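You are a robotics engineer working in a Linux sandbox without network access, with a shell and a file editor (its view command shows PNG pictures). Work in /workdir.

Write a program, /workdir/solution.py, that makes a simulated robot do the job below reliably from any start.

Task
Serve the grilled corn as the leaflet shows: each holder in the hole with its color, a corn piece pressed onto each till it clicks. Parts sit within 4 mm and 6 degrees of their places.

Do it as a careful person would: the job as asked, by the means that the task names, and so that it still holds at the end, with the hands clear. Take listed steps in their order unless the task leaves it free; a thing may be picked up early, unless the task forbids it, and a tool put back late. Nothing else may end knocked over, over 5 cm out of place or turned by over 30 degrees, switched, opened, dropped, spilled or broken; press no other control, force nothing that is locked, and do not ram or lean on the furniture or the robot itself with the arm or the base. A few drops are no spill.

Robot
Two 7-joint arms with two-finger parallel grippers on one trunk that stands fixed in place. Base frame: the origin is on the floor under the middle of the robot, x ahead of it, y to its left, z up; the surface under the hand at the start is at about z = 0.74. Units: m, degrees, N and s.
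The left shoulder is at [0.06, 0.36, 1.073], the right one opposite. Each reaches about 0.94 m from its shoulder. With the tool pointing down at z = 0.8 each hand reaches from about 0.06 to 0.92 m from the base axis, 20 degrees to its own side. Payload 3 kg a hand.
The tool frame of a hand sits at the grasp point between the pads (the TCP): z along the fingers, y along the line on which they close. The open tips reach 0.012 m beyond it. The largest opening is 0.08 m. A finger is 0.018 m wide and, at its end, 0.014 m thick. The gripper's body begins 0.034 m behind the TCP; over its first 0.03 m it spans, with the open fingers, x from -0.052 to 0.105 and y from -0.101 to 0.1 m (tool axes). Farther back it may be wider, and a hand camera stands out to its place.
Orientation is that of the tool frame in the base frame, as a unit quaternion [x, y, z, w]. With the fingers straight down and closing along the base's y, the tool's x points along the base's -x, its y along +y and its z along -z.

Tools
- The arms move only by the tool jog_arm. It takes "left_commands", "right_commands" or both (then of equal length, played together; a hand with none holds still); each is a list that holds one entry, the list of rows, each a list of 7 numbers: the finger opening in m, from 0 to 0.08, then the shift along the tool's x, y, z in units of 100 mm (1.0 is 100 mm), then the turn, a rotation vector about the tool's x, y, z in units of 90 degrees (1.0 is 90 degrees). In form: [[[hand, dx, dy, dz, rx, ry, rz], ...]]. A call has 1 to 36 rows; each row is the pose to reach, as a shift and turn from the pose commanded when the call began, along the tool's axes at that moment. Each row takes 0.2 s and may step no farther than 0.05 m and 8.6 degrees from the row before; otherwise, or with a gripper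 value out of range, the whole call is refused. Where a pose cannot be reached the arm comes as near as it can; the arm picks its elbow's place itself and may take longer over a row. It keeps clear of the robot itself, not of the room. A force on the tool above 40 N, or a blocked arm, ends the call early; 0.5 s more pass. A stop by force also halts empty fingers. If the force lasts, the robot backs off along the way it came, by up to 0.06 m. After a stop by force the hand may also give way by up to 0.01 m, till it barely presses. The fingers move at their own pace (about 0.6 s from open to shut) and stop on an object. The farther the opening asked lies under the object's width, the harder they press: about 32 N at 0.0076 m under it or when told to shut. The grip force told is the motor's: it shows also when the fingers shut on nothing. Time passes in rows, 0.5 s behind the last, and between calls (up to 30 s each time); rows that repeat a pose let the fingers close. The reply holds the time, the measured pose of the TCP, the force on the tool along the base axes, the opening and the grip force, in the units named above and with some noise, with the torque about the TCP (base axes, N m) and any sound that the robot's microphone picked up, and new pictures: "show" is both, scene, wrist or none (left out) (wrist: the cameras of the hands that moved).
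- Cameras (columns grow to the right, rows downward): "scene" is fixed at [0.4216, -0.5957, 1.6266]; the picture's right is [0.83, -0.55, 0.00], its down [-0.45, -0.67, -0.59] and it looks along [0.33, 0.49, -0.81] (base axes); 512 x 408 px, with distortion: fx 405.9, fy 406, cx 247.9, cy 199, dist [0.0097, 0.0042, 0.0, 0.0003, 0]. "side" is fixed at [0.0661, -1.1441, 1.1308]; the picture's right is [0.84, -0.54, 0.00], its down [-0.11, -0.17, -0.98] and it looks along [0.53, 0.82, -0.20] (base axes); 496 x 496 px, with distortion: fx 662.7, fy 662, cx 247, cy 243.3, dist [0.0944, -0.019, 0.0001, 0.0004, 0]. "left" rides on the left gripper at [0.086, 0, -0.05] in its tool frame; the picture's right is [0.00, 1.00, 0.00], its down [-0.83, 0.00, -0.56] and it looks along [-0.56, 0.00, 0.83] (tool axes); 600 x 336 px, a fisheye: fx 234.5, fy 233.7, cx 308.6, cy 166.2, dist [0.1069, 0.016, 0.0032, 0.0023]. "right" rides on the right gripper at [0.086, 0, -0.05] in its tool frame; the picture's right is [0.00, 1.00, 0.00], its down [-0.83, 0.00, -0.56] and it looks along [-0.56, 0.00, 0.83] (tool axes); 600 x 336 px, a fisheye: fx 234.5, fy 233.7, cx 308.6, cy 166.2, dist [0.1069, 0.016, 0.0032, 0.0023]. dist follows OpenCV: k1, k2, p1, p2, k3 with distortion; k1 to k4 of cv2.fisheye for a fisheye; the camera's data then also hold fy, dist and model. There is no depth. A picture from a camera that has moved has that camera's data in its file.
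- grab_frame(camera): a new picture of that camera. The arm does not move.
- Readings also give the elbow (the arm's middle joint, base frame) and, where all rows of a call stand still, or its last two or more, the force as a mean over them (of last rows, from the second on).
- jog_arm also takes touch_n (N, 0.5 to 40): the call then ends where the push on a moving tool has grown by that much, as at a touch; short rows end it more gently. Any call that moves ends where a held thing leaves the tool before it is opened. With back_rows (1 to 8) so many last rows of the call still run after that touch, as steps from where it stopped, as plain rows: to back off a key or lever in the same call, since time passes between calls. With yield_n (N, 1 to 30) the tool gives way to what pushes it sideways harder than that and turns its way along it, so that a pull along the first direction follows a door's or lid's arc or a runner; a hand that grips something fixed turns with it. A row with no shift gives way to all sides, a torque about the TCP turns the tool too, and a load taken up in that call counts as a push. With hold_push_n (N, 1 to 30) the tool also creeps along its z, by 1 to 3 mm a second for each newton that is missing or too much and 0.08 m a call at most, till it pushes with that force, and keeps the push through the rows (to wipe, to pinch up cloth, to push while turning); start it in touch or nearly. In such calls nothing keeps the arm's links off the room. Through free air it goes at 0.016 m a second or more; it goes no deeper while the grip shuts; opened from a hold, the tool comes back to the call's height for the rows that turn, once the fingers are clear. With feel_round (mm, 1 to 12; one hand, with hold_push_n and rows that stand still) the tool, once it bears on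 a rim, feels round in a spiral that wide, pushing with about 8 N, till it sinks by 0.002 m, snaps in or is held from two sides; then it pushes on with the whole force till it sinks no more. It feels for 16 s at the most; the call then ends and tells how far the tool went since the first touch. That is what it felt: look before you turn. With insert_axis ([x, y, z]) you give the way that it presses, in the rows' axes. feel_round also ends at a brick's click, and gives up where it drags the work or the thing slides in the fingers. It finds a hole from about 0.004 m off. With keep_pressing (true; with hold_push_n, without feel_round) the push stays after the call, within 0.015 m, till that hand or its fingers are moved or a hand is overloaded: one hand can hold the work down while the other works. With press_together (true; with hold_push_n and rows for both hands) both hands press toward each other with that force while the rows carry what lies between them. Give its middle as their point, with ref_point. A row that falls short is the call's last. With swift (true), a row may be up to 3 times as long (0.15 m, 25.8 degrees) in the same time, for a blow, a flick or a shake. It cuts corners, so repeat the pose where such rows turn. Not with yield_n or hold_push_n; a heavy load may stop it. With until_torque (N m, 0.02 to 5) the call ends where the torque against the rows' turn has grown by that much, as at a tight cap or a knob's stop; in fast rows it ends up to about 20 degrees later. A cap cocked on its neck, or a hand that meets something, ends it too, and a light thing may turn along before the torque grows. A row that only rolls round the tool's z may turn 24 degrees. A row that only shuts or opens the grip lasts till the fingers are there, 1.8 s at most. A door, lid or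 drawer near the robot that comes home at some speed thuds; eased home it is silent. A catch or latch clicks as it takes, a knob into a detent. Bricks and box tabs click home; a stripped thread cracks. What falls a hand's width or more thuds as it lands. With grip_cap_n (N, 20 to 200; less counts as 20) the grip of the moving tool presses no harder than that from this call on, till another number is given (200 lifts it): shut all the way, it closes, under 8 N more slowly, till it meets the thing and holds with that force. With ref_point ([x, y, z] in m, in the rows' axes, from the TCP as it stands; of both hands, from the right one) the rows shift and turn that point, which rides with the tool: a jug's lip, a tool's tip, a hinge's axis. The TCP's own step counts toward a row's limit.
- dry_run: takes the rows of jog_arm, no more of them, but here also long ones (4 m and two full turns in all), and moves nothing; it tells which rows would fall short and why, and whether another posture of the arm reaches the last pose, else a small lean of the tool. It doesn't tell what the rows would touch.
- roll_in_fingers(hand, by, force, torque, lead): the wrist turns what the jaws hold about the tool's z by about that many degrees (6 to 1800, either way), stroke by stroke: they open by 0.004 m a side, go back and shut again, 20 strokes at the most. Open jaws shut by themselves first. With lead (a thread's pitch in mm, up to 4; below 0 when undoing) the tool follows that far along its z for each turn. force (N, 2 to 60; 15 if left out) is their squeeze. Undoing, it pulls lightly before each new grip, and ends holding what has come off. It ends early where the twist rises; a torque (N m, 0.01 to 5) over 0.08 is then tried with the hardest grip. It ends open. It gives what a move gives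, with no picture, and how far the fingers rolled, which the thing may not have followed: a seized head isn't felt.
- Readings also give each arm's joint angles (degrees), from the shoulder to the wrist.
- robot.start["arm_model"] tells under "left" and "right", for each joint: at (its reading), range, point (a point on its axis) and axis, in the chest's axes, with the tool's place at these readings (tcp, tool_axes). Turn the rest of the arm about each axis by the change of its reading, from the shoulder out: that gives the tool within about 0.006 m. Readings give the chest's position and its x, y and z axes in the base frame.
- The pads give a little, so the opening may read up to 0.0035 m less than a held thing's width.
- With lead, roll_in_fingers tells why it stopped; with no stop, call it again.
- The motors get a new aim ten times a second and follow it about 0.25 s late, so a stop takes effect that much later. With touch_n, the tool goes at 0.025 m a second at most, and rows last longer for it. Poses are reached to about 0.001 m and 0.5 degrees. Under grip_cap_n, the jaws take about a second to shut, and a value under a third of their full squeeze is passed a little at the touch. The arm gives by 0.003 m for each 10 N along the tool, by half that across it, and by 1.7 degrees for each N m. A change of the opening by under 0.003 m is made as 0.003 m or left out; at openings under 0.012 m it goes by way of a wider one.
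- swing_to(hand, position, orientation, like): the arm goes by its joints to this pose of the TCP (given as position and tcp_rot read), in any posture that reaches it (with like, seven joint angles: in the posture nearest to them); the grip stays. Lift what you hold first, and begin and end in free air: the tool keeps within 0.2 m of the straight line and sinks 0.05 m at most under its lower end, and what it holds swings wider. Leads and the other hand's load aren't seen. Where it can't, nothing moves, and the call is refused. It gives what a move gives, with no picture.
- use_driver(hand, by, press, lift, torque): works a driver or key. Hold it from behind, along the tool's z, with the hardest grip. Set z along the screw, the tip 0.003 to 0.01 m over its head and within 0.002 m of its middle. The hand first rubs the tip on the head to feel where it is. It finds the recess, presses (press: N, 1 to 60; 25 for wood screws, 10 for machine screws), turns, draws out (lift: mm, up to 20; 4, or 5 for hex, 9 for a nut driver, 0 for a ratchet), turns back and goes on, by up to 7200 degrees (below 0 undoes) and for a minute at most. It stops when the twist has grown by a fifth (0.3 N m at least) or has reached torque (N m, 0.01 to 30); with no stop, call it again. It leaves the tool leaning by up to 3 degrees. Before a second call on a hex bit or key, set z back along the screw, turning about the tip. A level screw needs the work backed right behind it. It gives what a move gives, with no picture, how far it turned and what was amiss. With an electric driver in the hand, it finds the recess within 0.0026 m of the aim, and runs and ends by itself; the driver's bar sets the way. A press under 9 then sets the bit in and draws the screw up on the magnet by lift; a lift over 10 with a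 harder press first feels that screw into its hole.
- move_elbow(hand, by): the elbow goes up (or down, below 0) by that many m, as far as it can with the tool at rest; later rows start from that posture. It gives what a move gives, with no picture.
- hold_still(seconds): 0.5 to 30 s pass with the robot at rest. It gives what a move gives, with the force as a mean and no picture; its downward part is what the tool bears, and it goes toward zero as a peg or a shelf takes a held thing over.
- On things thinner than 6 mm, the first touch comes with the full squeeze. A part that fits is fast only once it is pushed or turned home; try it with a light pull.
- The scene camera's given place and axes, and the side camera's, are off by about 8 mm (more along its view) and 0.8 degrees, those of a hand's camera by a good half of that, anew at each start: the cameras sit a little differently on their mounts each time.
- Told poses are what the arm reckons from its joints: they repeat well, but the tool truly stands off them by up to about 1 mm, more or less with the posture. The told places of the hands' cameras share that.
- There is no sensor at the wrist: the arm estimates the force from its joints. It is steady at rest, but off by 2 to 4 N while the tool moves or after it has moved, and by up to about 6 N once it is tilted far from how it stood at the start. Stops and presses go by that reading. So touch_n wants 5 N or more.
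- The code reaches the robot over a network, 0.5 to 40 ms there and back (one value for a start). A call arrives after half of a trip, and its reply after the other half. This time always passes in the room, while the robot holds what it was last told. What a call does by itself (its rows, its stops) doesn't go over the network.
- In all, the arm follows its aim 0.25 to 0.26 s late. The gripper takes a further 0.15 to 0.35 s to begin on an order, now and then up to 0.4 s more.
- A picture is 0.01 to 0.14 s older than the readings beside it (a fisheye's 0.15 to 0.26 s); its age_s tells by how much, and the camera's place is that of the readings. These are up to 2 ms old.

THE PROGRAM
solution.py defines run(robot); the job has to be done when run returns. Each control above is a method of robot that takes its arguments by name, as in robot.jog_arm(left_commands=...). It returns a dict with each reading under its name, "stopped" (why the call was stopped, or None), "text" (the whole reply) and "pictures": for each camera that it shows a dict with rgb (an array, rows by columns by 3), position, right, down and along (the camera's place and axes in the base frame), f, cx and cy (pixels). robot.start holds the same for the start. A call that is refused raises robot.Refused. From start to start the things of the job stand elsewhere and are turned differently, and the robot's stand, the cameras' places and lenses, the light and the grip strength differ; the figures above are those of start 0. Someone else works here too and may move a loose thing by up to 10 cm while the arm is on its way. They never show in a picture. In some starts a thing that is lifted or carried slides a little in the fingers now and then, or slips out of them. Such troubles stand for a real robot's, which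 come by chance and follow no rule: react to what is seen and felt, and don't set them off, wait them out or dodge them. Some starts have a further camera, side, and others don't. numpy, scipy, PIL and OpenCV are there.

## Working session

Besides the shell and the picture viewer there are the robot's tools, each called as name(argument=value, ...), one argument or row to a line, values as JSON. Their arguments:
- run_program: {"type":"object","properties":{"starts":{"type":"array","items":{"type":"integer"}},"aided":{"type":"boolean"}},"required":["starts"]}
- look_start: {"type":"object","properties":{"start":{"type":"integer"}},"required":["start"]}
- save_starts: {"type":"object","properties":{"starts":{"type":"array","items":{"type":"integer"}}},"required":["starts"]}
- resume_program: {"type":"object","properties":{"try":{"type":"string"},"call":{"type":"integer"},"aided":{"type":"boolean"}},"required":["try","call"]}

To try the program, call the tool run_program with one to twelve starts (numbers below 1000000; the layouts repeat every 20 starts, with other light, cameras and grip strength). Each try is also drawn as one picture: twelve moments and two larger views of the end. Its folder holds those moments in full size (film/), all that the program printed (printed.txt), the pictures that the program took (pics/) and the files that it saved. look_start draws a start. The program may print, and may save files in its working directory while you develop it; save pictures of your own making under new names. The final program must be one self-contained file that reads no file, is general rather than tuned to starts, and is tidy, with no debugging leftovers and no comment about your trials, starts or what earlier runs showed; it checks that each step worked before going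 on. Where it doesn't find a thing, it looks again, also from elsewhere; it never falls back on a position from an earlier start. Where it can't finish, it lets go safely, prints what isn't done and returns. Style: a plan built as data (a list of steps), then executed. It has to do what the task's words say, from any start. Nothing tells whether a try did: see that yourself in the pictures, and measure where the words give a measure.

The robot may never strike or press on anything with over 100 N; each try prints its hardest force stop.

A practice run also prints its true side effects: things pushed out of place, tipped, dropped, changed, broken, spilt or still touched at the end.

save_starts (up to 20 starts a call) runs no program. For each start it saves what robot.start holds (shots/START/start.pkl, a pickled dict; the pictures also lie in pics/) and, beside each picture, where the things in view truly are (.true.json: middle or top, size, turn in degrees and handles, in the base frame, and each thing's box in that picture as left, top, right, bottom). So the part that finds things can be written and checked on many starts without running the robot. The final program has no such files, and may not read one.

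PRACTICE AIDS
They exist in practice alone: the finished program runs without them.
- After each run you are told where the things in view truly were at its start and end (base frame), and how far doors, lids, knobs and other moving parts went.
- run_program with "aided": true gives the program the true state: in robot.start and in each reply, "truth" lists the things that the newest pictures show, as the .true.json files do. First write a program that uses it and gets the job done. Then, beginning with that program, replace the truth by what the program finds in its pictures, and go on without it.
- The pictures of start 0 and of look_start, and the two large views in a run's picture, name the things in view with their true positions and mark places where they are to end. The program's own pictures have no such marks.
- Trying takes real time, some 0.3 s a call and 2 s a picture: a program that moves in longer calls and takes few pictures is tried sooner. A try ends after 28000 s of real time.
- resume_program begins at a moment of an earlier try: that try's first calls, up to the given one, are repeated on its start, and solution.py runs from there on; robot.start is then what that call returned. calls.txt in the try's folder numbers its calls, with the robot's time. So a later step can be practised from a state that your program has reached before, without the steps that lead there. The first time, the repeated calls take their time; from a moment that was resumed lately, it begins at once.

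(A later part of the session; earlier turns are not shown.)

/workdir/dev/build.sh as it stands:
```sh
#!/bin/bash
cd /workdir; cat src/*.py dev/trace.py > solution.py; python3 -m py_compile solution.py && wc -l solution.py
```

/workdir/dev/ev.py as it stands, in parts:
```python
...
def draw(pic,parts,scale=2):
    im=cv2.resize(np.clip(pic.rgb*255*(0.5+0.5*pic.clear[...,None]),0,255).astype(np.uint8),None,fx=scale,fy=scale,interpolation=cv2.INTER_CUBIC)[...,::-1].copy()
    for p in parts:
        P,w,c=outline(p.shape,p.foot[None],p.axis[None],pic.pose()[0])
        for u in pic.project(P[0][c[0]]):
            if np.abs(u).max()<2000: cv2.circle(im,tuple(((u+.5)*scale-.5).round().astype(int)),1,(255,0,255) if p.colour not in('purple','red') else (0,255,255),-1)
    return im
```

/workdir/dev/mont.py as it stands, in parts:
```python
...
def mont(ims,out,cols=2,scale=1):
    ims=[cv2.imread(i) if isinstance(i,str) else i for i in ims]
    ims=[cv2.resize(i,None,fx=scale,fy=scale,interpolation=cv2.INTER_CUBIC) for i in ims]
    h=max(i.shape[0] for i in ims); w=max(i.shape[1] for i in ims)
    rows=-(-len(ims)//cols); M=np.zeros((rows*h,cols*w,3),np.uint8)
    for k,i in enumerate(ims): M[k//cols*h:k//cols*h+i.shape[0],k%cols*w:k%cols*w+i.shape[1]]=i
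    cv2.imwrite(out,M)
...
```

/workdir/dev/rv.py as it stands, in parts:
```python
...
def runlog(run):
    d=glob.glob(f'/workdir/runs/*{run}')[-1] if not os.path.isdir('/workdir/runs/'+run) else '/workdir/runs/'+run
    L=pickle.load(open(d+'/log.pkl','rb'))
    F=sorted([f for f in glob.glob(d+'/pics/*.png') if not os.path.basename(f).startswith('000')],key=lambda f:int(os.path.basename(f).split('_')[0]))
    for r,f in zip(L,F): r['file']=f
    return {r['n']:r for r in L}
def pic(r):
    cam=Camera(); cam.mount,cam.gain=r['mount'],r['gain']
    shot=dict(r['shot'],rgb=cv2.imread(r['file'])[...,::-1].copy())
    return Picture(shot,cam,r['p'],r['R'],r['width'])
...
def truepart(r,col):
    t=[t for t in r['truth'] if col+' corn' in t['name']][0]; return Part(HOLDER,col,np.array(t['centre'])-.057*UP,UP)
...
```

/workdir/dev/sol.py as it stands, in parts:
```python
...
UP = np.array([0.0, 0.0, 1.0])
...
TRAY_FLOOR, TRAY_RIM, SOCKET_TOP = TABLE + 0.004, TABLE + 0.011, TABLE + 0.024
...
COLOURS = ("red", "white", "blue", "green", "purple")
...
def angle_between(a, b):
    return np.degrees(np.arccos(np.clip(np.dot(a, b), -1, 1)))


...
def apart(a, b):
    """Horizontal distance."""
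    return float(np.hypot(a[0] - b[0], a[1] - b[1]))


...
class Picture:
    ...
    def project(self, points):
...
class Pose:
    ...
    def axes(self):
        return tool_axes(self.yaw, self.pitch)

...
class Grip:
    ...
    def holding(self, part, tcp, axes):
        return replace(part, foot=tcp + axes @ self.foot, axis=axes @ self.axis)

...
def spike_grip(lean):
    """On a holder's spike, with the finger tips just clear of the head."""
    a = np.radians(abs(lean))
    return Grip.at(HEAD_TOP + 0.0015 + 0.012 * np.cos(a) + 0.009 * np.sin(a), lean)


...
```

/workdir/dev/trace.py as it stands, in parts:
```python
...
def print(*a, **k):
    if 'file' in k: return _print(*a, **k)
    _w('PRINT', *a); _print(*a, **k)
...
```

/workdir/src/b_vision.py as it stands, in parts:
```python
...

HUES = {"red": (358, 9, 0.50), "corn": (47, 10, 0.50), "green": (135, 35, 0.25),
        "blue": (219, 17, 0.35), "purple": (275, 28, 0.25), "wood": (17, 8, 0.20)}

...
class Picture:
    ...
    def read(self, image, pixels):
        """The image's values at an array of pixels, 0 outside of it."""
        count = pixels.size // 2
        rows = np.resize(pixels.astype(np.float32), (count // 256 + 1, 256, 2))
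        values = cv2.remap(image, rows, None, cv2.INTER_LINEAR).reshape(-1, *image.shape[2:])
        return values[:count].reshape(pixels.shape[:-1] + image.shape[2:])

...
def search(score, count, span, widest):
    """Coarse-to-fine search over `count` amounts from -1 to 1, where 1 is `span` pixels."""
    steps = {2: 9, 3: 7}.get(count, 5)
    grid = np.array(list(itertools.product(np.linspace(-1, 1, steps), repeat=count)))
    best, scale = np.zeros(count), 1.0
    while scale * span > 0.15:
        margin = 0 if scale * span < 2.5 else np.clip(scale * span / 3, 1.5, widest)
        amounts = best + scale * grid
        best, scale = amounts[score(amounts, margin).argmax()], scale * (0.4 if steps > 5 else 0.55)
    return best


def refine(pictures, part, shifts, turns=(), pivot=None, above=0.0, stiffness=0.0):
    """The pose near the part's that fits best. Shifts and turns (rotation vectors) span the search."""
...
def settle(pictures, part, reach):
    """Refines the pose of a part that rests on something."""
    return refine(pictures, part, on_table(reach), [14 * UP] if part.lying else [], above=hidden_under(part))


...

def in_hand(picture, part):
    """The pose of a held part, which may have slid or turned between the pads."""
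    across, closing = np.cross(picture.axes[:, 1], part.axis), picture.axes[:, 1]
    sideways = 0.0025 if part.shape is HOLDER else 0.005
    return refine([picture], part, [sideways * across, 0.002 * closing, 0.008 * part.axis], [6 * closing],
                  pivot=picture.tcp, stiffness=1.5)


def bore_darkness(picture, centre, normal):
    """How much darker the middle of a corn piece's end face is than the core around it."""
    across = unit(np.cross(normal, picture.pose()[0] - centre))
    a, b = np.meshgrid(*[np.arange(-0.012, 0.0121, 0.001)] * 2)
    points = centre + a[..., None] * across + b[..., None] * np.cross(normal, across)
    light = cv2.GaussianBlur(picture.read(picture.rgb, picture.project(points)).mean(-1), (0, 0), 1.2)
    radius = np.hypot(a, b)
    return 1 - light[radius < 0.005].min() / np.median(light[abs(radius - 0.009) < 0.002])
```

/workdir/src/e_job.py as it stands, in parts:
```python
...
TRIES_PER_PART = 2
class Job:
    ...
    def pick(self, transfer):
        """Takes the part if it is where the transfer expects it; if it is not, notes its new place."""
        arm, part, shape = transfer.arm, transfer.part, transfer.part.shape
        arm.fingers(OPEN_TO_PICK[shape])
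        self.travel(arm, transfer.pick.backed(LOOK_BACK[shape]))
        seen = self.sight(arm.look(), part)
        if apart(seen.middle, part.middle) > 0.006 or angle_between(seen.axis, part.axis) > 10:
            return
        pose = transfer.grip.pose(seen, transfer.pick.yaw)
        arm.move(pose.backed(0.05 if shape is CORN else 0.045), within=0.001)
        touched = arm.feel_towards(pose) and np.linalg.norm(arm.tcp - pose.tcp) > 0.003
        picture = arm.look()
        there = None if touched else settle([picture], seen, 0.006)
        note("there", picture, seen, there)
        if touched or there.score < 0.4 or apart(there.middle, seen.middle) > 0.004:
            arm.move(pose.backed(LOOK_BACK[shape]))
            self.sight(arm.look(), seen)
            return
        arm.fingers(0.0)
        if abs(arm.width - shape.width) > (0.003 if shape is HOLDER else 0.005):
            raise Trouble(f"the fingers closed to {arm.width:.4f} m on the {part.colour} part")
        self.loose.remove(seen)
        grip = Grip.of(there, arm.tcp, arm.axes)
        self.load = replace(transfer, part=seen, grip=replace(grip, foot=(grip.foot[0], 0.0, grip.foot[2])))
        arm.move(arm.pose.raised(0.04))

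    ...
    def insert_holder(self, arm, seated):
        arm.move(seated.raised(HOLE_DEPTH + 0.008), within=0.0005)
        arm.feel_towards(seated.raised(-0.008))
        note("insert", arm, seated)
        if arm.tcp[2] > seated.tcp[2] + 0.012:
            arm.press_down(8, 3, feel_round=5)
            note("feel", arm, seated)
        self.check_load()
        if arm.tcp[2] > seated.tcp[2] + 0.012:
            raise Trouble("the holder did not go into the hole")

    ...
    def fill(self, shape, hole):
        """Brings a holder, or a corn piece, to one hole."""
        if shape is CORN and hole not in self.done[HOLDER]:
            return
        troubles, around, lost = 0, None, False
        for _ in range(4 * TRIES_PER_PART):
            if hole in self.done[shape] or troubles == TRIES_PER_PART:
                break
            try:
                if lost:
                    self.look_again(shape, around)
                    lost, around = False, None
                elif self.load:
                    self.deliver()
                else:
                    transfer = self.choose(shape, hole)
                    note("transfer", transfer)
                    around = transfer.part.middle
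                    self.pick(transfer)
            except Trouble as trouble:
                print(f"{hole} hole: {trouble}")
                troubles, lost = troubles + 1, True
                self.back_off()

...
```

```bash
cd /workdir; cat runs/009_start16/trace.txt | head -80; cd dev; python3 - <<'E'
from rv import *
L=runlog('009_start16')
for n,r in L.items(): print(n,[t for t,_ in r['notes']],end='; ')
E
```

```text
   33 #20 cal left misfit 0.13 [-1.9 -0.6  3.4] [599.   -9.4 787.1] -1.8 True
   63 #37 cal right misfit 0.13 [ 1.7  5.3 -6.8] [598.7  -9.3 787.1] -2.3 True
   63 #37 stock [598.7  -9.3 787.1] -2.3 
            red@[593.  329.2 801. ] sc 0.89 err [-1.   0.2  0. ] tilt 0/0 
            white@[738.2 240.6 801. ] sc 0.81 err [-0.8  0.6  0. ] tilt 0/0 
            blue@[622.2 212.9 801. ] sc 0.89 err [0.2 0.9 0. ] tilt 0/0 
            green@[709.8 357.3 801. ] sc 0.89 err [-1.2  0.3  0. ] tilt 0/0 
            purple@[666.2 284.9 801. ] sc 0.86 err [ 0.2 -0.1  0. ] tilt 0/0 
            corn@[ 548.9 -387.2  765.5] L107 sc 0.96 err [ 0.9 -0.2 -2.5] tilt 90/90 
            corn@[ 589.  -258.7  778. ] sc 0.87 err [ 2.  -1.7 -2. ] tilt 0/0 
            corn@[ 718.8 -276.4  778. ] sc 0.79 err [ 1.8 -0.4 -2. ] tilt 0/0 
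            corn@[ 699.1 -408.   778. ] sc 0.70 err [ 1.1 -1.  -2. ] tilt 0/0 
            corn@[ 643.  -332.2  778. ] sc 0.69 err [ 1.  -0.2 -2. ] tilt 0/0
   63 #37 TRANSFER left purple lean 0 pick yaw -7 pitch 0 -> purple [719.7  10.9 812.1] 
   92 #41   sight purple@[664.2 284.8 801. ] sc 0.81 err [-1.8 -0.2  0. ] tilt 0/0 shift [-2.  -0.1  0. ]
   96 #44   there purple@[664.6 284.8 801. ] sc 0.38 err [-1.4 -0.2  0. ] tilt 0/0 [0.4 0.  0. ]
   98 #46   sight purple@[664.5 284.6 801. ] sc 0.80 err [-1.5 -0.4  0. ] tilt 0/0 shift [ 0.3 -0.1  0. ]
   98 #46 TRANSFER left purple lean 0 pick yaw -7 pitch 0 -> purple [719.7  10.9 812.1] 
  100 #48   sight purple@[664.8 284.5 801. ] sc 0.82 err [-1.2 -0.5  0. ] tilt 0/0 shift [ 0.3 -0.2  0. ]
  105 #53   there purple@[664.1 284.6 801. ] sc 0.39 err [-1.9 -0.4  0. ] tilt 0/0 [-0.7  0.1  0. ]
  107 #55   sight purple@[664.4 284.3 801. ] sc 0.81 err [-1.6 -0.7  0. ] tilt 0/0 shift [-0.3 -0.1  0. ]
  107 #55 TRANSFER left purple lean 0 pick yaw -7 pitch 0 -> purple [719.7  10.9 812.1] 
  109 #57   sight purple@[664.5 284.4 801. ] sc 0.81 err [-1.5 -0.6  0. ] tilt 0/0 shift [0.1 0.1 0. ]
  113 #60   there purple@[663.9 284.6 801. ] sc 0.37 err [-2.1 -0.4  0. ] tilt 0/0 [-0.6  0.2  0. ]
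  115 #62   sight purple@[664.3 284.6 801. ] sc 0.82 err [-1.7 -0.4  0. ] tilt 0/0 shift [-0.3  0.2  0. ]
  115 #62 TRANSFER left purple lean 0 pick yaw -7 pitch 0 -> purple [719.7  10.9 812.1] 
  117 #64   sight purple@[664.5 284.6 801. ] sc 0.81 err [-1.5 -0.4  0. ] tilt 0/0 shift [0.2 0.  0. ]
  121 #67   there purple@[664.8 284.6 801. ] sc 0.35 err [-1.2 -0.4  0. ] tilt 0/0 [0.3 0.  0. ]
  123 #69   sight purple@[664.4 284.6 801. ] sc 0.81 err [-1.6 -0.4  0. ] tilt 0/0 shift [-0.1 -0.   0. ]
  123 #69 TRANSFER left purple lean 0 pick yaw -7 pitch 0 -> purple [719.7  10.9 812.1] 
  124 #71   sight purple@[664.7 284.7 801. ] sc 0.81 err [-1.3 -0.3  0. ] tilt 0/0 shift [0.3 0.1 0. ]
  129 #75   there purple@[664.  284.5 801. ] sc 0.38 err [-2.  -0.5  0. ] tilt 0/0 [-0.7 -0.1  0. ]
  131 #77   sight purple@[664.4 284.6 801. ] sc 0.80 err [-1.6 -0.4  0. ] tilt 0/0 shift [-0.3 -0.1  0. ]
  131 #77 TRANSFER left purple lean 0 pick yaw -7 pitch 0 -> purple [719.7  10.9 812.1] 
  133 #79   sight purple@[664.  284.9 801. ] sc 0.81 err [-2.  -0.1  0. ] tilt 0/0 shift [-0.4  0.3  0. ]
  137 #82   there purple@[663.7 284.7 801. ] sc 0.39 err [-2.3 -0.3  0. ] tilt 0/0 [-0.3 -0.1  0. ]
  139 #84   sight purple@[664.7 284.7 801. ] sc 0.80 err [-1.3 -0.3  0. ] tilt 0/0 shift [ 0.6 -0.2  0. ]
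  139 #84 TRANSFER left purple lean 0 pick yaw -7 pitch 0 -> purple [719.7  10.9 812.1] 
  141 #86   sight purple@[664.5 284.6 801. ] sc 0.81 err [-1.5 -0.4  0. ] tilt 0/0 shift [-0.2 -0.   0. ]
  145 #89   there purple@[663.9 284.7 801. ] sc 0.35 err [-2.1 -0.3  0. ] tilt 0/0 [-0.6  0.1  0. ]
  147 #91   sight purple@[664.5 284.9 801. ] sc 0.80 err [-1.5 -0.1  0. ] tilt 0/0 shift [-0.   0.2  0. ]
  147 #91 TRANSFER left purple lean 0 pick yaw -7 pitch 0 -> purple [719.7  10.9 812.1] 
  149 #93   sight purple@[664.1 285.  801. ] sc 0.81 err [-1.9 -0.   0. ] tilt 0/0 shift [-0.4  0.1  0. ]
  153 #96   there purple@[664.2 284.8 801. ] sc 0.40 err [-1.8 -0.2  0. ] tilt 0/0 [ 0.  -0.2  0. ]
  155 #98   sight purple@[664.4 284.8 801. ] sc 0.82 err [-1.6 -0.2  0. ] tilt 0/0 shift [ 0.3 -0.2  0. ]
  155 #98 TRANSFER left purple lean 0 pick yaw -7 pitch 0 -> purple [719.7  10.9 812.1] 
  157 #100   sight purple@[664.5 284.8 801. ] sc 0.81 err [-1.5 -0.2  0. ] tilt 0/0 shift [0. 0. 0.]
  161 #103   there purple@[663.9 284.4 801. ] sc 0.38 err [-2.1 -0.6  0. ] tilt 0/0 [-0.5 -0.4  0. ]
  163 #105   sight purple@[664.4 284.6 801. ] sc 0.81 err [-1.6 -0.4  0. ] tilt 0/0 shift [-0.1 -0.2  0. ]
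  163 #105 TRANSFER left purple lean 0 pick yaw -7 pitch 0 -> purple [719.7  10.9 812.1] 
  165 #107   sight purple@[664.8 284.7 801. ] sc 0.81 err [-1.2 -0.3  0. ] tilt 0/0 shift [0.4 0.1 0. ]
  169 #111   there purple@[664.1 284.6 801. ] sc 0.40 err [-1.9 -0.4  0. ] tilt 0/0 [-0.6 -0.1  0. ]
  171 #113   sight purple@[663.9 284.5 801. ] sc 0.83 err [-2.1 -0.5  0. ] tilt 0/0 shift [-0.9 -0.2  0. ]
  171 #113 TRANSFER left purple lean 0 pick yaw 8 pitch 0 -> purple [719.7  10.9 812.1] 
  174 #115   sight purple@[664.7 284.2 801. ] sc 0.81 err [-1.3 -0.8  0. ] tilt 0/0 shift [ 0.8 -0.3  0. ]
  178 #118   there purple@[664.  284.2 801. ] sc 0.45 err [-2.  -0.8  0. ] tilt 0/0 [-0.7  0.   0. ]
  186 #124   held purple@[726.3   6.6 891.5] sc 0.87 err [ 5.3 -2.4 -6.5] tilt 0/5 dfoot [-12.6  -0.2   5.3] dlean 4.9 w 0.0044 yaw -28
  186 #124   mark purple@[719.9  10.5 787.1] sc 1.00 err [ 0.1 -1.3  0.1] shift [ 0.3 -0.3  0. ]
  190 #128   insert [ 0.2  0.4 25.2] [-3.4, -0.5, -1.1] ()
  207 #129   feel [ 5.2 -2.4 -7.1] [-2.3, -0.3, 0.7] ()
  210 #131 TRANSFER left green lean 0 pick yaw -0 pitch 0 -> green [657.7 -36.7 812.1] 
  214 #134   sight green@[709.  356.5 801. ] sc 0.80 err [-2.  -0.5  0. ] tilt 0/0 shift [-0.8 -0.8  0. ]
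  218 #137   there green@[708.7 356.9 801. ] sc 0.33 err [-2.3 -0.1  0. ] tilt 0/0 [-0.3  0.3  0. ]
  220 #139   sight green@[708.9 356.7 801. ] sc 0.80 err [-2.1 -0.3  0. ] tilt 0/0 shift [-0.2  0.1  0. ]
  220 #139 TRANSFER left green lean 0 pick yaw -0 pitch 0 -> green [657.7 -36.7 812.1] 
  222 #141   sight green@[708.9 356.7 801. ] sc 0.80 err [-2.1 -0.3  0. ] tilt 0/0 shift [0.1 0.1 0. ]
  226 #144   there green@[708.8 356.9 801. ] sc 0.32 err [-2.2 -0.1  0. ] tilt 0/0 [-0.1  0.2  0. ]
  228 #146   sight green@[709.1 356.7 801. ] sc 0.80 err [-1.9 -0.3  0. ] tilt 0/0 shift [ 0.2 -0.   0. ]
  228 #146 TRANSFER left green lean 0 pick yaw -0 pitch 0 -> green [657.7 -36.7 812.1] 
  230 #148   sight green@[709.  356.7 801. ] sc 0.80 err [-2.  -0.3  0. ] tilt 0/0 shift [-0.1  0.   0. ]
  234 #151   there green@[709.  356.8 801. ] sc 0.36 err [-2.  -0.2  0. ] tilt 0/0 [-0.  0.  0.]
  236 #153   sight green@[709.1 356.9 801. ] sc 0.81 err [-1.9 -0.1  0. ] tilt 0/0 shift [0.1 0.1 0. ]
  236 #153 TRANSFER left green lean 0 pick yaw -0 pitch 0 -> green [657.7 -36.7 812.1] 
  238 #155   sight green@[709.3 356.8 801. ] sc 0.80 err [-1.7 -0.2  0. ] tilt 0/0 shift [ 0.2 -0.1  0. ]
  242 #158   there green@[708.7 356.8 801. ] sc 0.34 err [-2.3 -0.2  0. ] tilt 0/0 [-0.6  0.   0. ]
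  244 #160   sight green@[709.  356.8 801. ] sc 0.80 err [-2.  -0.2  0. ] tilt 0/0 shift [-0.3  0.   0. ]
  244 #160 TRANSFER left green lean 0 pick yaw -0 pitch 0 -> green [657.7 -36.7 812.1] 
  246 #162   sight green@[708.8 357.  801. ] sc 0.81 err [-2.2 -0.   0. ] tilt 0/0 shift [-0.2  0.2  0. ]
  250 #165   there green@[708.6 356.6 801. ] sc 0.33 err [-2.4 -0.4  0. ] tilt 0/0 [-0.2 -0.4  0. ]
  252 #167   sight green@[708.7 356.8 801. ] sc 0.80 err [-2.3 -0.2  0. ] tilt 0/0 shift [-0.1 -0.2  0. ]
5 []; 7 []; 10 []; 12 []; 14 []; 16 []; 18 []; 20 []; 23 []; 25 []; 27 []; 29 []; 31 []; 33 []; 35 []; 37 []; 41 ['sight']; 44 []; 46 ['sight']; 48 ['sight']; 53 []; 55 ['sight']; 57 ['sight']; 60 []; 62 ['sight']; 64 ['sight']; 67 []; 69 ['sight']; 71 ['sight']; 75 []; 77 ['sight']; 79 ['sight']; 82 []; 84 ['sight']; 86 ['sight']; 89 []; 91 ['sight']; 93 ['sight']; 96 []; 98 ['sight']; 100 ['sight']; 103 []; 105 ['sight']; 107 ['sight']; 111 []; 113 ['sight']; 115 ['sight']; 118 []; 124 ['held', 'mark']; 134 ['sight']; 137 []; 139 ['sight']; 141 ['sight']; 144 []; 146 ['sight']; 148 ['sight']; 151 []; 153 ['sight']; 155 ['sight']; 158 []; 160 ['sight']; 162 ['sight']; 165 []; 167 ['sight']; 169 ['sight']; 172 []; 174 ['sight']; 176 ['sight']; 181 []; 183 ['sight']; 185 ['sight']; 189 []; 191 ['sight']; 193 ['sight']; 196 []; 198 ['sight']; 200 ['sight']; 203 []; 205 ['sight']; 207 ['sight']; 211 []; 213 ['sight']; 215 ['sight']; 218 []; 220 ['sight']; 222 ['sight']; 227 []; 229 ['sight']; 231 ['sight']; 234 []; 236 ['sight']; 238 ['sight']; 241 []; 243 ['sight']; 245 ['sight']; 248 []; 250 ['sight']; 252 ['sight']; 256 []; 258 ['sight']; 260 ['sight']; 263 []; 265 ['sight']; 267 ['sight']; 271 []; 273 ['sight']; 275 ['sight']; 280 []; 282 ['sight']; 284 ['sight']; 287 []; 289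 ['sight']; 291 ['sight']; 295 []; 297 ['sight']; 299 ['sight']; 303 []; 305 ['sight']; 307 ['sight']; 310 []; 312 ['sight']; 314 ['sight']; 318 []; 320 ['sight']; 322 ['sight']; 326 []; 328 ['sight']; 330 ['sight']; 333 []; 335 ['sight']; 337 ['sight']; 341 []; 343 ['sight']; 345 ['sight']; 348 []; 350 ['sight']; 352 ['sight']; 356 []; 358 ['sight']; 360 ['sight']; 363 []; 365 ['sight']; 367 ['sight']; 370 []; 372 ['sight']; 374 ['sight']; 377 []; 379 ['sight']; 381 ['sight']; 385 []; 387 ['sight']; 389 ['sight']; 392 []; 394 ['sight']; 396 ['sight']; 399 []; 401 ['sight']; 403 ['sight']; 407 []; 409 ['sight']; 411 ['sight']; 414 []; 416 ['sight']; 418 ['sight']; 423 []; 425 ['sight']; 427 ['sight']; 432 []; 434 ['sight']; 436 ['sight']; 440 []; 442 ['sight']; 444 ['sight']; 447 []; 449 ['sight']; 451 ['sight']; 454 []; 456 ['sight']; 458 ['sight']; 461 []; 463 ['sight']; 465 ['sight']; 468 []; 470 ['sight']; 472 ['sight']; 475 []; 477 ['sight']; 479 ['sight']; 482 []; 484 ['sight']; 486 ['sight']; 489 []; 491 ['sight']; 493 ['sight']; 496 []; 498 ['sight']; 500 ['sight']; 505 []; 507 ['sight']; 509 ['sight']; 514 []; 516 ['sight']; 518 ['sight']; 521 []; 523 ['sight']; 525 ['sight']; 528 []; 530 ['sight']; 532 ['sight']; 536 []; 538 ['sight']; 540 ['sight']; 543 []; 545 ['sight']; 547 ['sight']; 550 []; 552 ['sight']; 554 ['sight']; 558 []; 564 ['held', 'mark']; 572 ['sight']; 575 []; 581 ['held', 'mark']; 590 []; 592 []; 594 []; 596 []; 599 ['held', 'mark']; 608 []; 610 []; 612 []; 614 []; 617 ['held', 'mark']; 626 []; 628 []; 630 []; 632 []; 635 ['held', 'mark']; 644 []; 646 []; 648 []; 650 []; 653 ['held', 'mark']; 662 []; 664 []; 666 []; 668 []; 671 ['held', 'mark']; 680 []; 682 []; 684 []; 686 []; 689 ['held', 'mark']; 697 ['held', 'mark']; 706 []; 708 []; 710 [];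 712 []; 715 ['held', 'mark']; 724 []; 726 []; 728 []; 730 []; 733 ['held', 'mark']; 742 []; 744 []; 746 []; 748 []; 751 ['held', 'mark']; 758 []; 760 []; 762 []; 764 []; 767 ['held', 'mark']; 776 []; 778 []; 780 []; 782 []; 785 ['held', 'mark']; 794 []; 796 []; 798 []; 800 []; 803 ['held', 'mark']; 811 ['held', 'mark']; 820 []; 822 []; 824 []; 826 []; 829 ['held', 'mark']; 836 []; 838 []; 840 []; 842 []; 845 ['held', 'mark']; 854 []; 856 []; 858 []; 860 []; 863 ['held', 'mark']; 872 []; 874 []; 876 []; 878 []; 881 ['held', 'mark']; 890 []; 892 []; 894 []; 896 []; 899 ['held', 'mark']; 908 []; 910 []; 912 []; 914 []; 917 ['held', 'mark']; 
```

```bash
cd /workdir/dev; cat > t6.py <<'E'
from rv import *
L=runlog('009_start16')
ims=[]
for n,col in ((124,'purple'),(564,None),(581,None)):
    r=L[n]; P=pic(r); col=[x for t,x in r['notes'] if t=='held'][0][0][2]
    t=truepart(r,col); print(col,t.foot*1000,r['p']*1000,[ (q['centre'],q.get('tilt')) for q in r['truth'] if col in q['name']])
    u=P.project(t.middle).astype(int); s=5
    im=draw(P,[t],s); raw=draw(P,[],s)
    x0,y0=(u[0]-45)*s,max((u[1]-60)*s,0)
    ims+= [raw[y0:y0+110*s,x0:x0+90*s],im[y0:y0+110*s,x0:x0+90*s]]
mont([ims[0],ims[2],ims[4],ims[1],ims[3],ims[5]],'../view/a.png',3,1)
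E
python3 t6.py
```

```text
purple [721.   9. 841.] [719.5  10.3 928. ] [([0.721, 0.009, 0.898], 0)]
white [540. -34. 841.] [538.5 -32.3 928.1] [([0.54, -0.034, 0.898], 0)]
red [481.  20. 841.] [480.7  20.5 928.5] [([0.481, 0.02, 0.898], 0)]
```

View /workdir/view/a.png

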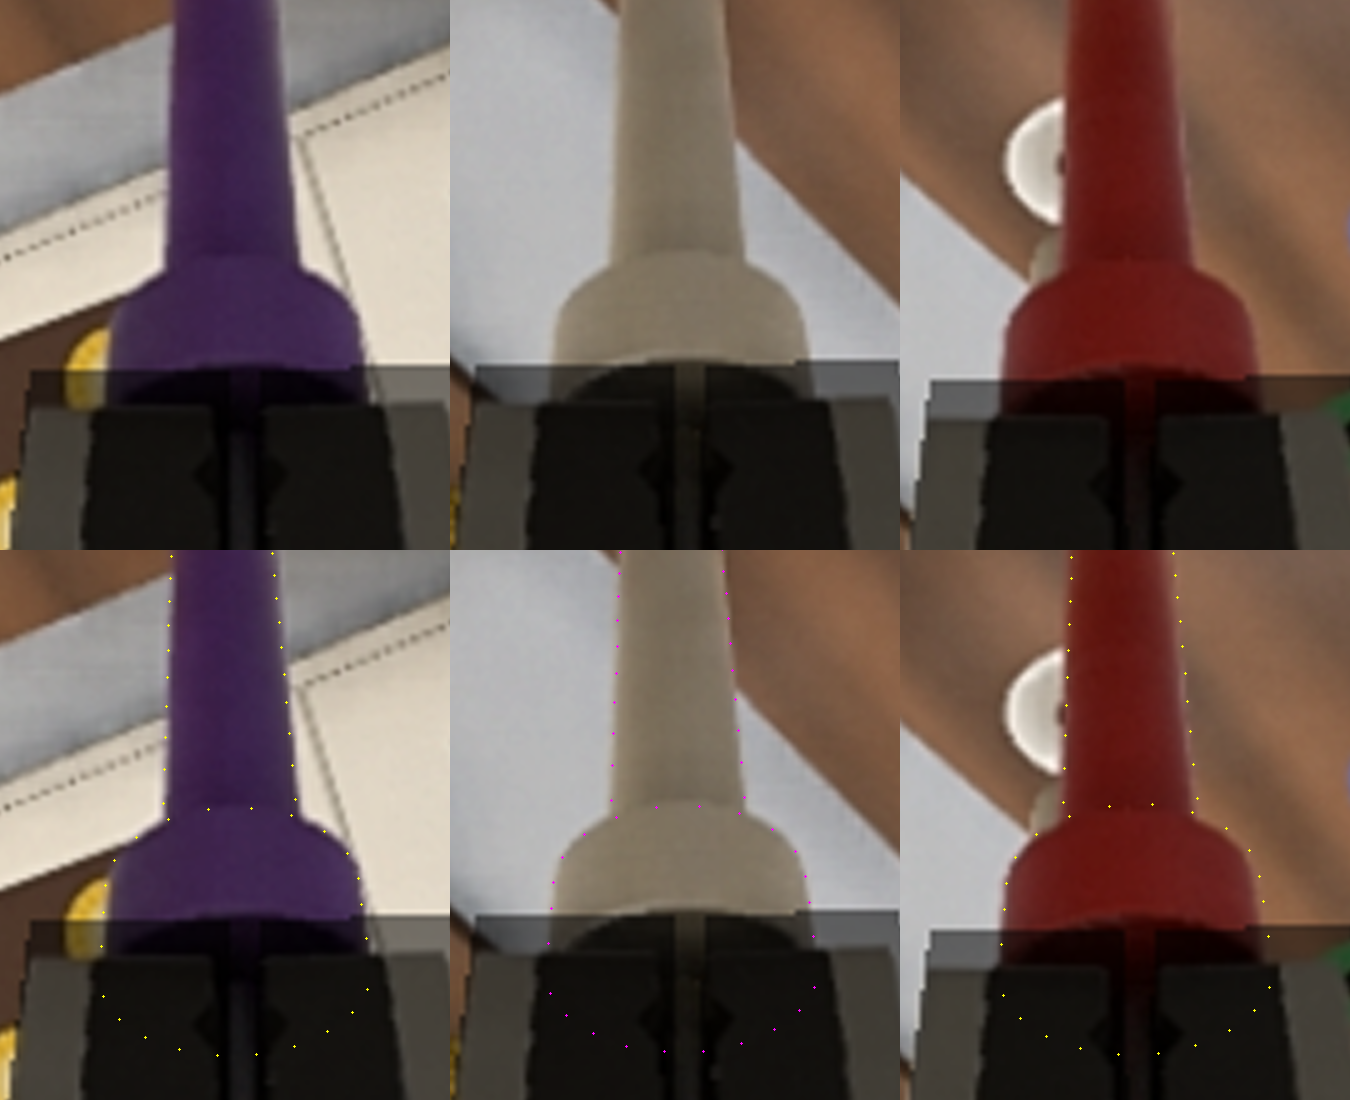

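```bash
cd /workdir; python3 - <<'E'
import re
s=open('src/b_vision.py').read()
s=s.replace('''HUES = {"red": (358, 9, 0.50), "corn": (47, 10, 0.50), "green": (135, 35, 0.25),
        "blue": (219, 17, 0.35), "purple": (275, 28, 0.25), "wood": (17, 8, 0.20)}''','''# Hue, its spread and the least saturation.
HUES = {"red": (358, 9, 0.50), "corn": (47, 10, 0.50), "green": (128, 42, 0.25),
        "blue": (219, 17, 0.30), "purple": (282, 34, 0.18), "wood": (17, 8, 0.20)}''')
s=s.replace("np.clip(scale * span / 3, 1.5, widest)","min(max(scale * span / 3, 2.5), widest)")
a=s.index("def in_hand"); b=s.index("def bore_darkness")
s=s[:a]+'''def in_hand(picture, part):
    """The pose of a held part, which may have slid or turned between the pads.

    The rims tell that; the flanks only tell the place along the line on which the fingers close.
    """
    closing = picture.axes[:, 1]
    rims = refine([picture], replace(part, shape=replace(part.shape, sides=())),
                  [0.001 * np.cross(closing, part.axis), 0.012 * part.axis], [8 * closing], picture.tcp, stiffness=1.0)
    return refine([picture], replace(rims, shape=part.shape), [0.002 * closing])


'''+s[b:]
s=s.replace("steps = {2: 9, 3: 7}.get(count, 5)","steps = 9 if count < 3 else 7").replace("scale * (0.4 if steps > 5 else 0.55)","scale * 0.4")
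open('src/b_vision.py','w').write(s)
E
cd dev; cat > t6.py <<'E'
from rv import *
L=runlog('009_start16')
ims=[]
for n in (124,564,581,599,617):
    r=L[n]; P=pic(r); col=[x for t,x in r['notes'] if t=='held'][0][0][2]
    t=truepart(r,col)
    for d in (0,.005):
      g=spike_grip(0); h0=g.holding(t,P.tcp+d*UP,P.axes)
      h=in_hand(P,h0); print(col,(h.foot-t.foot)*1000,(h0.foot-t.foot)*1000,'%.1f'%angle_between(h.axis,UP),'%.2f'%h.score)
    u=P.project(t.middle).astype(int); s=4
    im=draw(P,[h],s)
    x0,y0=(u[0]-45)*s,max((u[1]-100)*s,0)
    ims+= [im[y0:y0+150*s,x0:x0+90*s]]
mont(ims[:3],'../view/a.png',3,1)
for n in (44,118,137,144,558,575):
    r=L[n]; P=pic(r); t=min([truepart(r,c) for c in COLOURS if any(c+' corn' in q['name'] for q in r['truth'])],key=lambda t:apart(t.foot,P.tcp)); t.foot[2]=TRAY_FLOOR
    s=settle([P],replace(t,foot=t.foot+[.002,.001,0]),.006); print(n,t.colour,(s.foot-t.foot)*1000,'%.2f'%s.score)
E
python3 t6.py
```

```text
purple [ 1.31 -0.36  1.45] [-1.25  1.6  -0.5 ] 2.0 0.96
purple [-0.05  0.29  1.76] [-1.25  1.6   4.5 ] 1.2 0.96
white [ -6.85   4.98 -13.61] [-1.23  1.42 -0.4 ] 4.3 0.53
white [-0.82  0.52  1.74] [-1.23  1.42  4.6 ] 0.9 0.85
red [ 0.53 -1.02  0.54] [-0.08  0.61  0.  ] 1.1 0.93
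red [ 0.6  -1.04  0.32] [-0.08  0.61  5.  ] 1.0 0.93
red [ 3.24 -4.03 -1.06] [-5.14  3.81 -0.27] 2.6 0.90
red [ 2.94 -3.86  0.15] [-5.14  3.81  4.73] 3.0 0.89
red [-0.63  0.4  -2.28] [-6.7   6.21 -0.13] 3.8 0.90
red [-0.45  0.24 -0.94] [-6.7   6.21  4.87] 2.9 0.91
44 purple [ 0.12 -0.48  0.  ] 0.55
118 purple [ 1.28 -0.2   0.  ] 0.56
137 green [ 0.76 -0.08  0.  ] 0.86
144 green [0.26 0.04 0.  ] 0.83
558 white [-0.53  0.12  0.  ] 0.65
575 red [-0.52 -0.13  0.  ] 0.59
```

```bash
cd /workdir; python3 - <<'E'
s=open('src/b_vision.py').read()
a=s.index("def in_hand"); b=s.index("def bore_darkness")
s=s[:a]+'''def in_hand(picture, part):
    """The pose of a held part, which may have slid or turned between the pads.

    The rims tell that; the flanks only tell the place along the line on which the fingers close.
    """
    closing, rims = picture.axes[:, 1], replace(part, shape=replace(part.shape, sides=()))
    fits = []
    for slide, swing in ((0.003, 2.5), (0.012, 8)):
        fit = refine([picture], rims, [0.001 * np.cross(closing, part.axis), slide * part.axis], [swing * closing],
                     picture.tcp, stiffness=1.0)
        fits.append(refine([picture], replace(fit, shape=part.shape), [0.002 * closing]))
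    return fits[int(fits[1].score > fits[0].score + 0.04)]


'''+s[b:]
open('src/b_vision.py','w').write(s)
s=open('src/e_job.py').read()
s=s.replace("there.score < 0.4","there.score < 0.2").replace("HOLE_DEPTH + 0.008","HOLE_DEPTH + 0.012").replace("range(4 * TRIES_PER_PART)","range(10)")
open('src/e_job.py','w').write(s)
E
cd dev; python3 t6.py | head -6; ./build.sh
```

```text
purple [-0.87  0.77  1.43] [-1.25  1.6  -0.5 ] 0.4 0.96
purple [-0.76  0.66  1.87] [-1.25  1.6   4.5 ] 0.6 0.96
white [-0.5   0.34  1.2 ] [-1.23  1.42 -0.4 ] 0.9 0.85
white [-1.19  0.78  2.46] [-1.23  1.42  4.6 ] 0.8 0.84
red [-0.06 -0.54  0.84] [-0.08  0.61  0.  ] 0.4 0.93
red [-0.33 -0.35  1.85] [-0.08  0.61  5.  ] 0.6 0.93
1289 solution.py
```

run_program(
  starts=[16],
  aided=true,
)

```text
start 16: the program ran to its end; ended at 420 s after 255 calls; force stops 0; side effects: grilled cob5 is still touched; picture: runs/010_start16/film.png
truly, at the start (base frame, m): corn stand middle [0.599, -0.009, 0.763], turned -2.0 degrees; red corn holder middle [0.594, 0.329, 0.801], turned -76.0 degrees; white corn holder middle [0.739, 0.24, 0.801], turned -76.0 degrees; blue corn holder middle [0.622, 0.212, 0.801], turned -76.0 degrees; green corn holder middle [0.711, 0.357, 0.801], turned -76.0 degrees; purple corn holder middle [0.666, 0.285, 0.801], turned -76.0 degrees; grilled corn piece middle [0.717, -0.276, 0.78], turned 82.0 degrees; grilled corn piece middle [0.698, -0.407, 0.78], turned 82.0 degrees; grilled corn piece middle [0.642, -0.332, 0.78], turned 82.0 degrees; grilled corn piece middle [0.587, -0.257, 0.78], turned 82.0 degrees; grilled corn piece middle [0.548, -0.387, 0.768], turned -70.0 degrees; brown prep tray middle [0.642, -0.332, 0.745], turned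 -98.0 degrees; black prep tray middle [0.666, 0.285, 0.752], turned -76.0 degrees; napkin middle [0.626, -0.634, 0.757], its own corners [[0.604, -0.635, 0.74], [0.559, -0.707, 0.741], [0.653, -0.636, 0.741], [0.661, -0.51, 0.743]], 23% lying open; corn leaflet middle [0.913, -0.02, 0.873], turned -90.0 degrees
truly, at the end (base frame, m): corn stand middle [0.599, -0.009, 0.763], turned -2.0 degrees; red corn holder middle [0.481, 0.021, 0.812], turned -113.0 degrees; white corn holder middle [0.538, -0.032, 0.812], turned -91.0 degrees; blue corn holder middle [0.6, 0.016, 0.812], turned -95.0 degrees; green corn holder middle [0.658, -0.037, 0.812], turned -96.0 degrees; purple corn holder middle [0.72, 0.011, 0.812], turned -96.0 degrees; grilled corn piece middle [0.72, 0.011, 0.865], turned 104.0 degrees; grilled corn piece middle [0.538, -0.032, 0.865], turned 120.0 degrees; grilled corn piece middle [0.6, 0.016, 0.865], turned 83.0 degrees; grilled corn piece middle [0.658, -0.037, 0.865], turned 112.0 degrees; grilled corn piece middle [0.381, -0.461, 1.063], turned -155.0 degrees; napkin middle [0.626, -0.634, 0.757], its own corners [[0.604, -0.635, 0.74], [0.559, -0.707, 0.741], [0.653, -0.636, 0.741], [0.661, -0.51, 0.743]], 23% lying open; brown prep tray middle [0.642, -0.332, 0.745], turned -98.0 degrees
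red hole: the stand is not where it was
red hole: the stand is not where it was
done: {'holders': 5, 'corn': 4}
```

```bash
cd /workdir; tail -n +14 runs/010_start16/trace.txt | cut -c1-170
```

```text
   65 #37 TRANSFER left purple lean 0 pick yaw -7 pitch 0 -> purple [719.6  11.3 812.1] 
   91 #41   sight purple@[665.  284.8 801. ] sc 0.82 err [-1.  -0.2  0. ] tilt 0/0 shift [-0.9 -0.3  0. ]
   95 #44   there purple@[664.8 284.8 801. ] sc 0.54 err [-1.2 -0.2  0. ] tilt 0/0 [-0.2 -0.   0. ]
  104 #50   held purple@[719.7  11.2 898.4] sc 0.97 err [-1.3  0.2  0.4] tilt 0/0 dfoot [-0.4 -0.4 -0.8] dlean 0.2 w 0.0043 yaw -28
  104 #50   mark purple@[719.7  11.3 787.1] sc 1.00 err [-0.1 -0.5  0.1] shift [0.1 0.  0. ]
  109 #53   insert [-0.1 -0.3  0.6] [1.0, 0.2, 1.7] ()
  111 #55 TRANSFER left green lean 0 pick yaw -0 pitch 0 -> green [657.8 -36.4 812.1] 
  116 #58   sight green@[709.1 357.  801. ] sc 0.86 err [-1.9 -0.   0. ] tilt 0/0 shift [-1.1 -0.4  0. ]
  120 #61   there green@[710.1 357.3 801. ] sc 0.86 err [-0.9  0.3  0. ] tilt 0/0 [1.  0.3 0. ]
  128 #67   held green@[657.7 -36.7 897. ] sc 0.97 err [-0.3  0.3  0. ] tilt 0/0 dfoot [-0.  -0.1 -0. ] dlean -0.0 w 0.0044 yaw -19
  128 #67   mark green@[657.6 -36.4 787.1] sc 1.00 err [-0.5 -0.3  0.1] shift [-0.2  0.   0. ]
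  133 #70   insert [ 0.4 -0.5 -0.3] [-0.1, 0.3, 1.0] ()
  136 #72 TRANSFER left blue lean 0 pick yaw -15 pitch 0 -> blue [599.7  15.8 812.1] 
  140 #75   sight blue@[621.3 212.6 801. ] sc 0.81 err [-0.7  0.6  0. ] tilt 0/0 shift [-0.1  0.3  0. ]
  145 #79   there blue@[622.  212.5 801. ] sc 0.45 err [0.  0.5 0. ] tilt 0/0 [ 0.7 -0.   0. ]
  152 #85   held blue@[598.6  15.1 896.5] sc 0.94 err [-0.4  0.1 -1.5] tilt 0/0 dfoot [-0.  -0.6  1. ] dlean 0.1 w 0.0044 yaw -33
  152 #85   mark blue@[599.7  16.  787.1] sc 1.00 err [-0.2 -0.   0.1] shift [-0.1  0.2  0. ]
  157 #89   insert [ 0.3 -0.1 -1.1] [-0.4, -0.5, -0.4] ()
  160 #91 TRANSFER left white lean 0 pick yaw -10 pitch 0 -> white [537.9 -32.  812.1] 
  164 #94   sight white@[737.5 240.4 801. ] sc 0.78 err [-1.5  0.4  0. ] tilt 0/0 shift [-0.7 -0.   0. ]
  168 #97   there white@[738.3 240.6 801. ] sc 0.51 err [-0.7  0.6  0. ] tilt 0/0 [0.8 0.2 0. ]
  176 #103   held white@[537.5 -31.9 896.8] sc 0.66 err [-0.5  0.1 -1.2] tilt 0/0 dfoot [ 0.6 -0.2  1.1] dlean -0.3 w 0.0044 yaw -24
  176 #103   mark white@[537.7 -31.9 787.1] sc 1.00 err [-0.4  0.   0.1] shift [-0.2  0.1  0. ]
  180 #105   insert [ 0.4 -0.1 -1.3] [1.0, 0.9, -0.1] ()
  183 #107 TRANSFER left red lean 0 pick yaw -3 pitch 0 -> red [479.8  20.2 812.1] 
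  187 #110   sight red@[593.3 329.  801. ] sc 0.81 err [-0.7  0.   0. ] tilt 0/0 shift [ 0.1 -0.5  0. ]
  191 #113   there red@[592.6 328.9 801. ] sc 0.56 err [-1.4 -0.1  0. ] tilt 0/0 [-0.7 -0.1  0. ]
  199 #119   held red@[480.1  20.1 897.9] sc 0.94 err [-0.9  0.1 -0.1] tilt 0/1 dfoot [-0.6 -0.8 -0.2] dlean 0.4 w 0.0043 yaw -39
  199 #119   mark red@[479.8  20.7 787.1] sc 1.00 err [-0.2  0.6  0.1] shift [0.  0.5 0. ]
  205 #123   insert [-0.1 -0.5  0.2] [-0.6, -0.7, 0.4] ()
  207 #125 TRANSFER right corn lean 0 pick yaw 7 pitch 0 -> purple [719.6  11.3 865.1] 
  216 #129   sight corn@[ 718.7 -277.3  778. ] sc 0.89 err [ 1.7 -1.3 -2. ] tilt 0/0 shift [ 1.7 -1.1  0. ]
  216 #129   top -0.10
  221 #132   there corn@[ 717.3 -277.1  778. ] sc 0.99 err [ 0.3 -1.1 -2. ] tilt 0/0 [-1.4  0.3  0. ]
  228 #137   held corn@[721.7  11.3 951. ] sc 0.75 err [ 0.7  0.3 -3. ] tilt 0/1 dfoot [-0.8 -0.4  0.4] dlean 0.7 w 0.0462 yaw 29
  228 #137   mark purple@[721.2  10.6 812.1] sc 0.54 err [ 1.2 -0.4  0.1] tilt 0/0 shift [ 1.5 -0.8  0. ]
  233 #139   touch [-0.5  0.2 -1.1] [-0.1, 1.1, 1.5] ()
  235 #140   press [ 1.   1.4 -3. ] [-2.4, 0.7, 20.3] ['heard: snap']
  239 #143 TRANSFER right corn lean 0 pick yaw -4 pitch 0 -> green [657.8 -36.4 865.1] 
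  245 #147   sight corn@[ 587.9 -258.4  778. ] sc 0.88 err [ 0.9 -1.4 -2. ] tilt 0/0 shift [ 1. -1.  0.]
  245 #147   top -0.06
  249 #150   there corn@[ 584.9 -257.4  778. ] sc 0.91 err [-2.1 -0.4 -2. ] tilt 0/0 [-3.  1.  0.]
  257 #156   held corn@[657.  -36.3 952.7] sc 0.74 err [-1.  -1.3 -0.3] tilt 0/0 dfoot [-0.  -0.4 -2.1] dlean -0.0 w 0.0474 yaw 28
  257 #156   mark green@[657.4 -36.6 812.1] sc 0.53 err [-0.6 -0.6  0.1] tilt 0/0 shift [-0.4 -0.2  0. ]
  263 #160   touch [ 0.3 -0.   1.7] [1.2, 0.5, -0.4] ()
  265 #161   press [ 1.6  0.9 -0.1] [-1.8, -1.1, 20.4] ['heard: snap']
  269 #164 TRANSFER right corn lean 0 pick yaw 3 pitch 0 -> blue [599.7  15.8 865.1] 
  275 #168   sight corn@[ 643.5 -333.2  778. ] sc 0.93 err [ 1.5 -1.2 -2. ] tilt 0/0 shift [ 1.  -1.4  0. ]
  275 #168   top -0.09
  280 #171   there corn@[ 641.8 -332.9  778. ] sc 1.00 err [-0.2 -0.9 -2. ] tilt 0/0 [-1.7  0.3  0. ]
  288 #177   held corn@[600.5  15.  950.4] sc 0.62 err [-0.5 -1.  -1.6] tilt 0/0 dfoot [ 0.2 -0.8  0.1] dlean -0.2 w 0.0467 yaw 5
  288 #177   mark blue@[599.3  15.7 812.1] sc 0.53 err [-0.7 -0.3  0.1] tilt 0/0 shift [-0.4 -0.1  0. ]
  293 #179   touch [ 0.5  0.4 -0.9] [0.2, 0.9, 1.5] ()
  295 #180   press [ 1.6  0.7 -2.4] [-1.1, -1.1, 20.6] ['heard: snap']
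  299 #183 TRANSFER right corn lean 0 pick yaw -4 pitch 0 -> white [537.9 -32.  865.1] 
  306 #187   sight corn@[ 699.6 -408.4  778. ] sc 0.84 err [ 1.6 -1.4 -2. ] tilt 0/0 shift [ 0.9 -1.   0. ]
  306 #187   top -0.04
  311 #192   there corn@[ 696.6 -407.4  778. ] sc 1.00 err [-1.4 -0.4 -2. ] tilt 0/0 [-3.  1.  0.]
  320 #198   held corn@[538.8 -31.9 951.4] sc 0.72 err [-0.2 -0.9 -0.6] tilt 0/1 dfoot [-1.1 -0.8 -1.5] dlean 1.1 w 0.0476 yaw 34
  320 #198   mark white@[538.1 -31.4 812.1] sc 0.72 err [ 0.1 -0.4  0.1] tilt 0/0 shift [0.2 0.6 0. ]
  324 #200   touch [ 0.8 -0.8  0.9] [1.7, 1.4, 1.8] ()
  327 #201   press [ 1.4  0.2 -0.8] [-0.2, 0.5, 20.9] ['heard: snap']
  336 #207   sight corn@[ 556.8 -385.8  765.5] L110 sc 0.96 err [ 0.8 -0.8 -2.5] tilt 90/90 shift [8.2 1.3 0. ]
  336 #207   ends -1 0.49
  336 #207 TRANSFER right corn lean -41 pick yaw -70 pitch 49 -> None [ 510. -150.  776.] 
  343 #210   sight corn@[ 555.8 -383.4  765.5] L-72 sc 0.86 err [-0.2  1.6 -2.5] tilt 90/90 shift [-1.1  2.4  0. ]
  348 #213   there corn@[ 557.1 -384.7  765.5] L-72 sc 0.84 err [ 1.1  0.3 -2.5] tilt 90/90 [ 1.4 -1.3  0. ]
  362 #220   held corn@[ 510.  -150.5  815.3] sc 0.92 err [-0.   1.5 -0.7] tilt 0/1 dfoot [ 1.7 -0.1  0.4] dlean -0.7 w 0.0469 yaw 85
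  365 #222   setdown [ 0.8 -0.  -1.1] [1.6, -1.3, 1.1] (True,)
  367 #224 TRANSFER right corn lean 0 pick yaw 40 pitch 0 -> red [479.8  20.2 865.1] 
  375 #229   sight corn@[ 510.9 -152.   776. ] sc 1.00 err [-0.1 -0.   0. ] tilt 0/0 shift [ 0.9 -2.   0. ]
  375 #229   top -0.05
  379 #233   there corn@[ 510.3 -152.4  776. ] sc 0.98 err [-0.7 -0.4  0. ] tilt 0/0 [-0.6 -0.4  0. ]
  387 #239   held corn@[480.   18.7 950.6] sc 0.67 err [-1.  -0.3  0.6] tilt 0/0 dfoot [-0.4 -0.8 -0.5] dlean 0.3 w 0.0476 yaw -3
  387 #239   mark red@[466.6  17.5 812.1] sc 0.47 err [-14.4  -3.5   0.1] tilt 0/0 shift [-13.2  -2.7   0. ]
  387 #239 PRINT red hole: the stand is not where it was
  403 #249 again [598.4  -8.9 787.1] -2.2
  414 #252   held corn@[479.4  20.4 951.1] sc 0.65 err [-0.6 -0.6  1.1] tilt 0/0 dfoot [ 0.1 -0.8 -0.6] dlean -0.1 w 0.0476 yaw -3
  414 #252   mark red@[480.2  20.  812.1] sc 0.36 err [-0.8 -1.   0.1] tilt 0/0 shift [ 0.8 -0.7  0. ]
  414 #252 PRINT red hole: the stand is not where it was
  420 #255 PRINT done: {'holders': 5, 'corn': 4}
  420 #255 cpu 49
```

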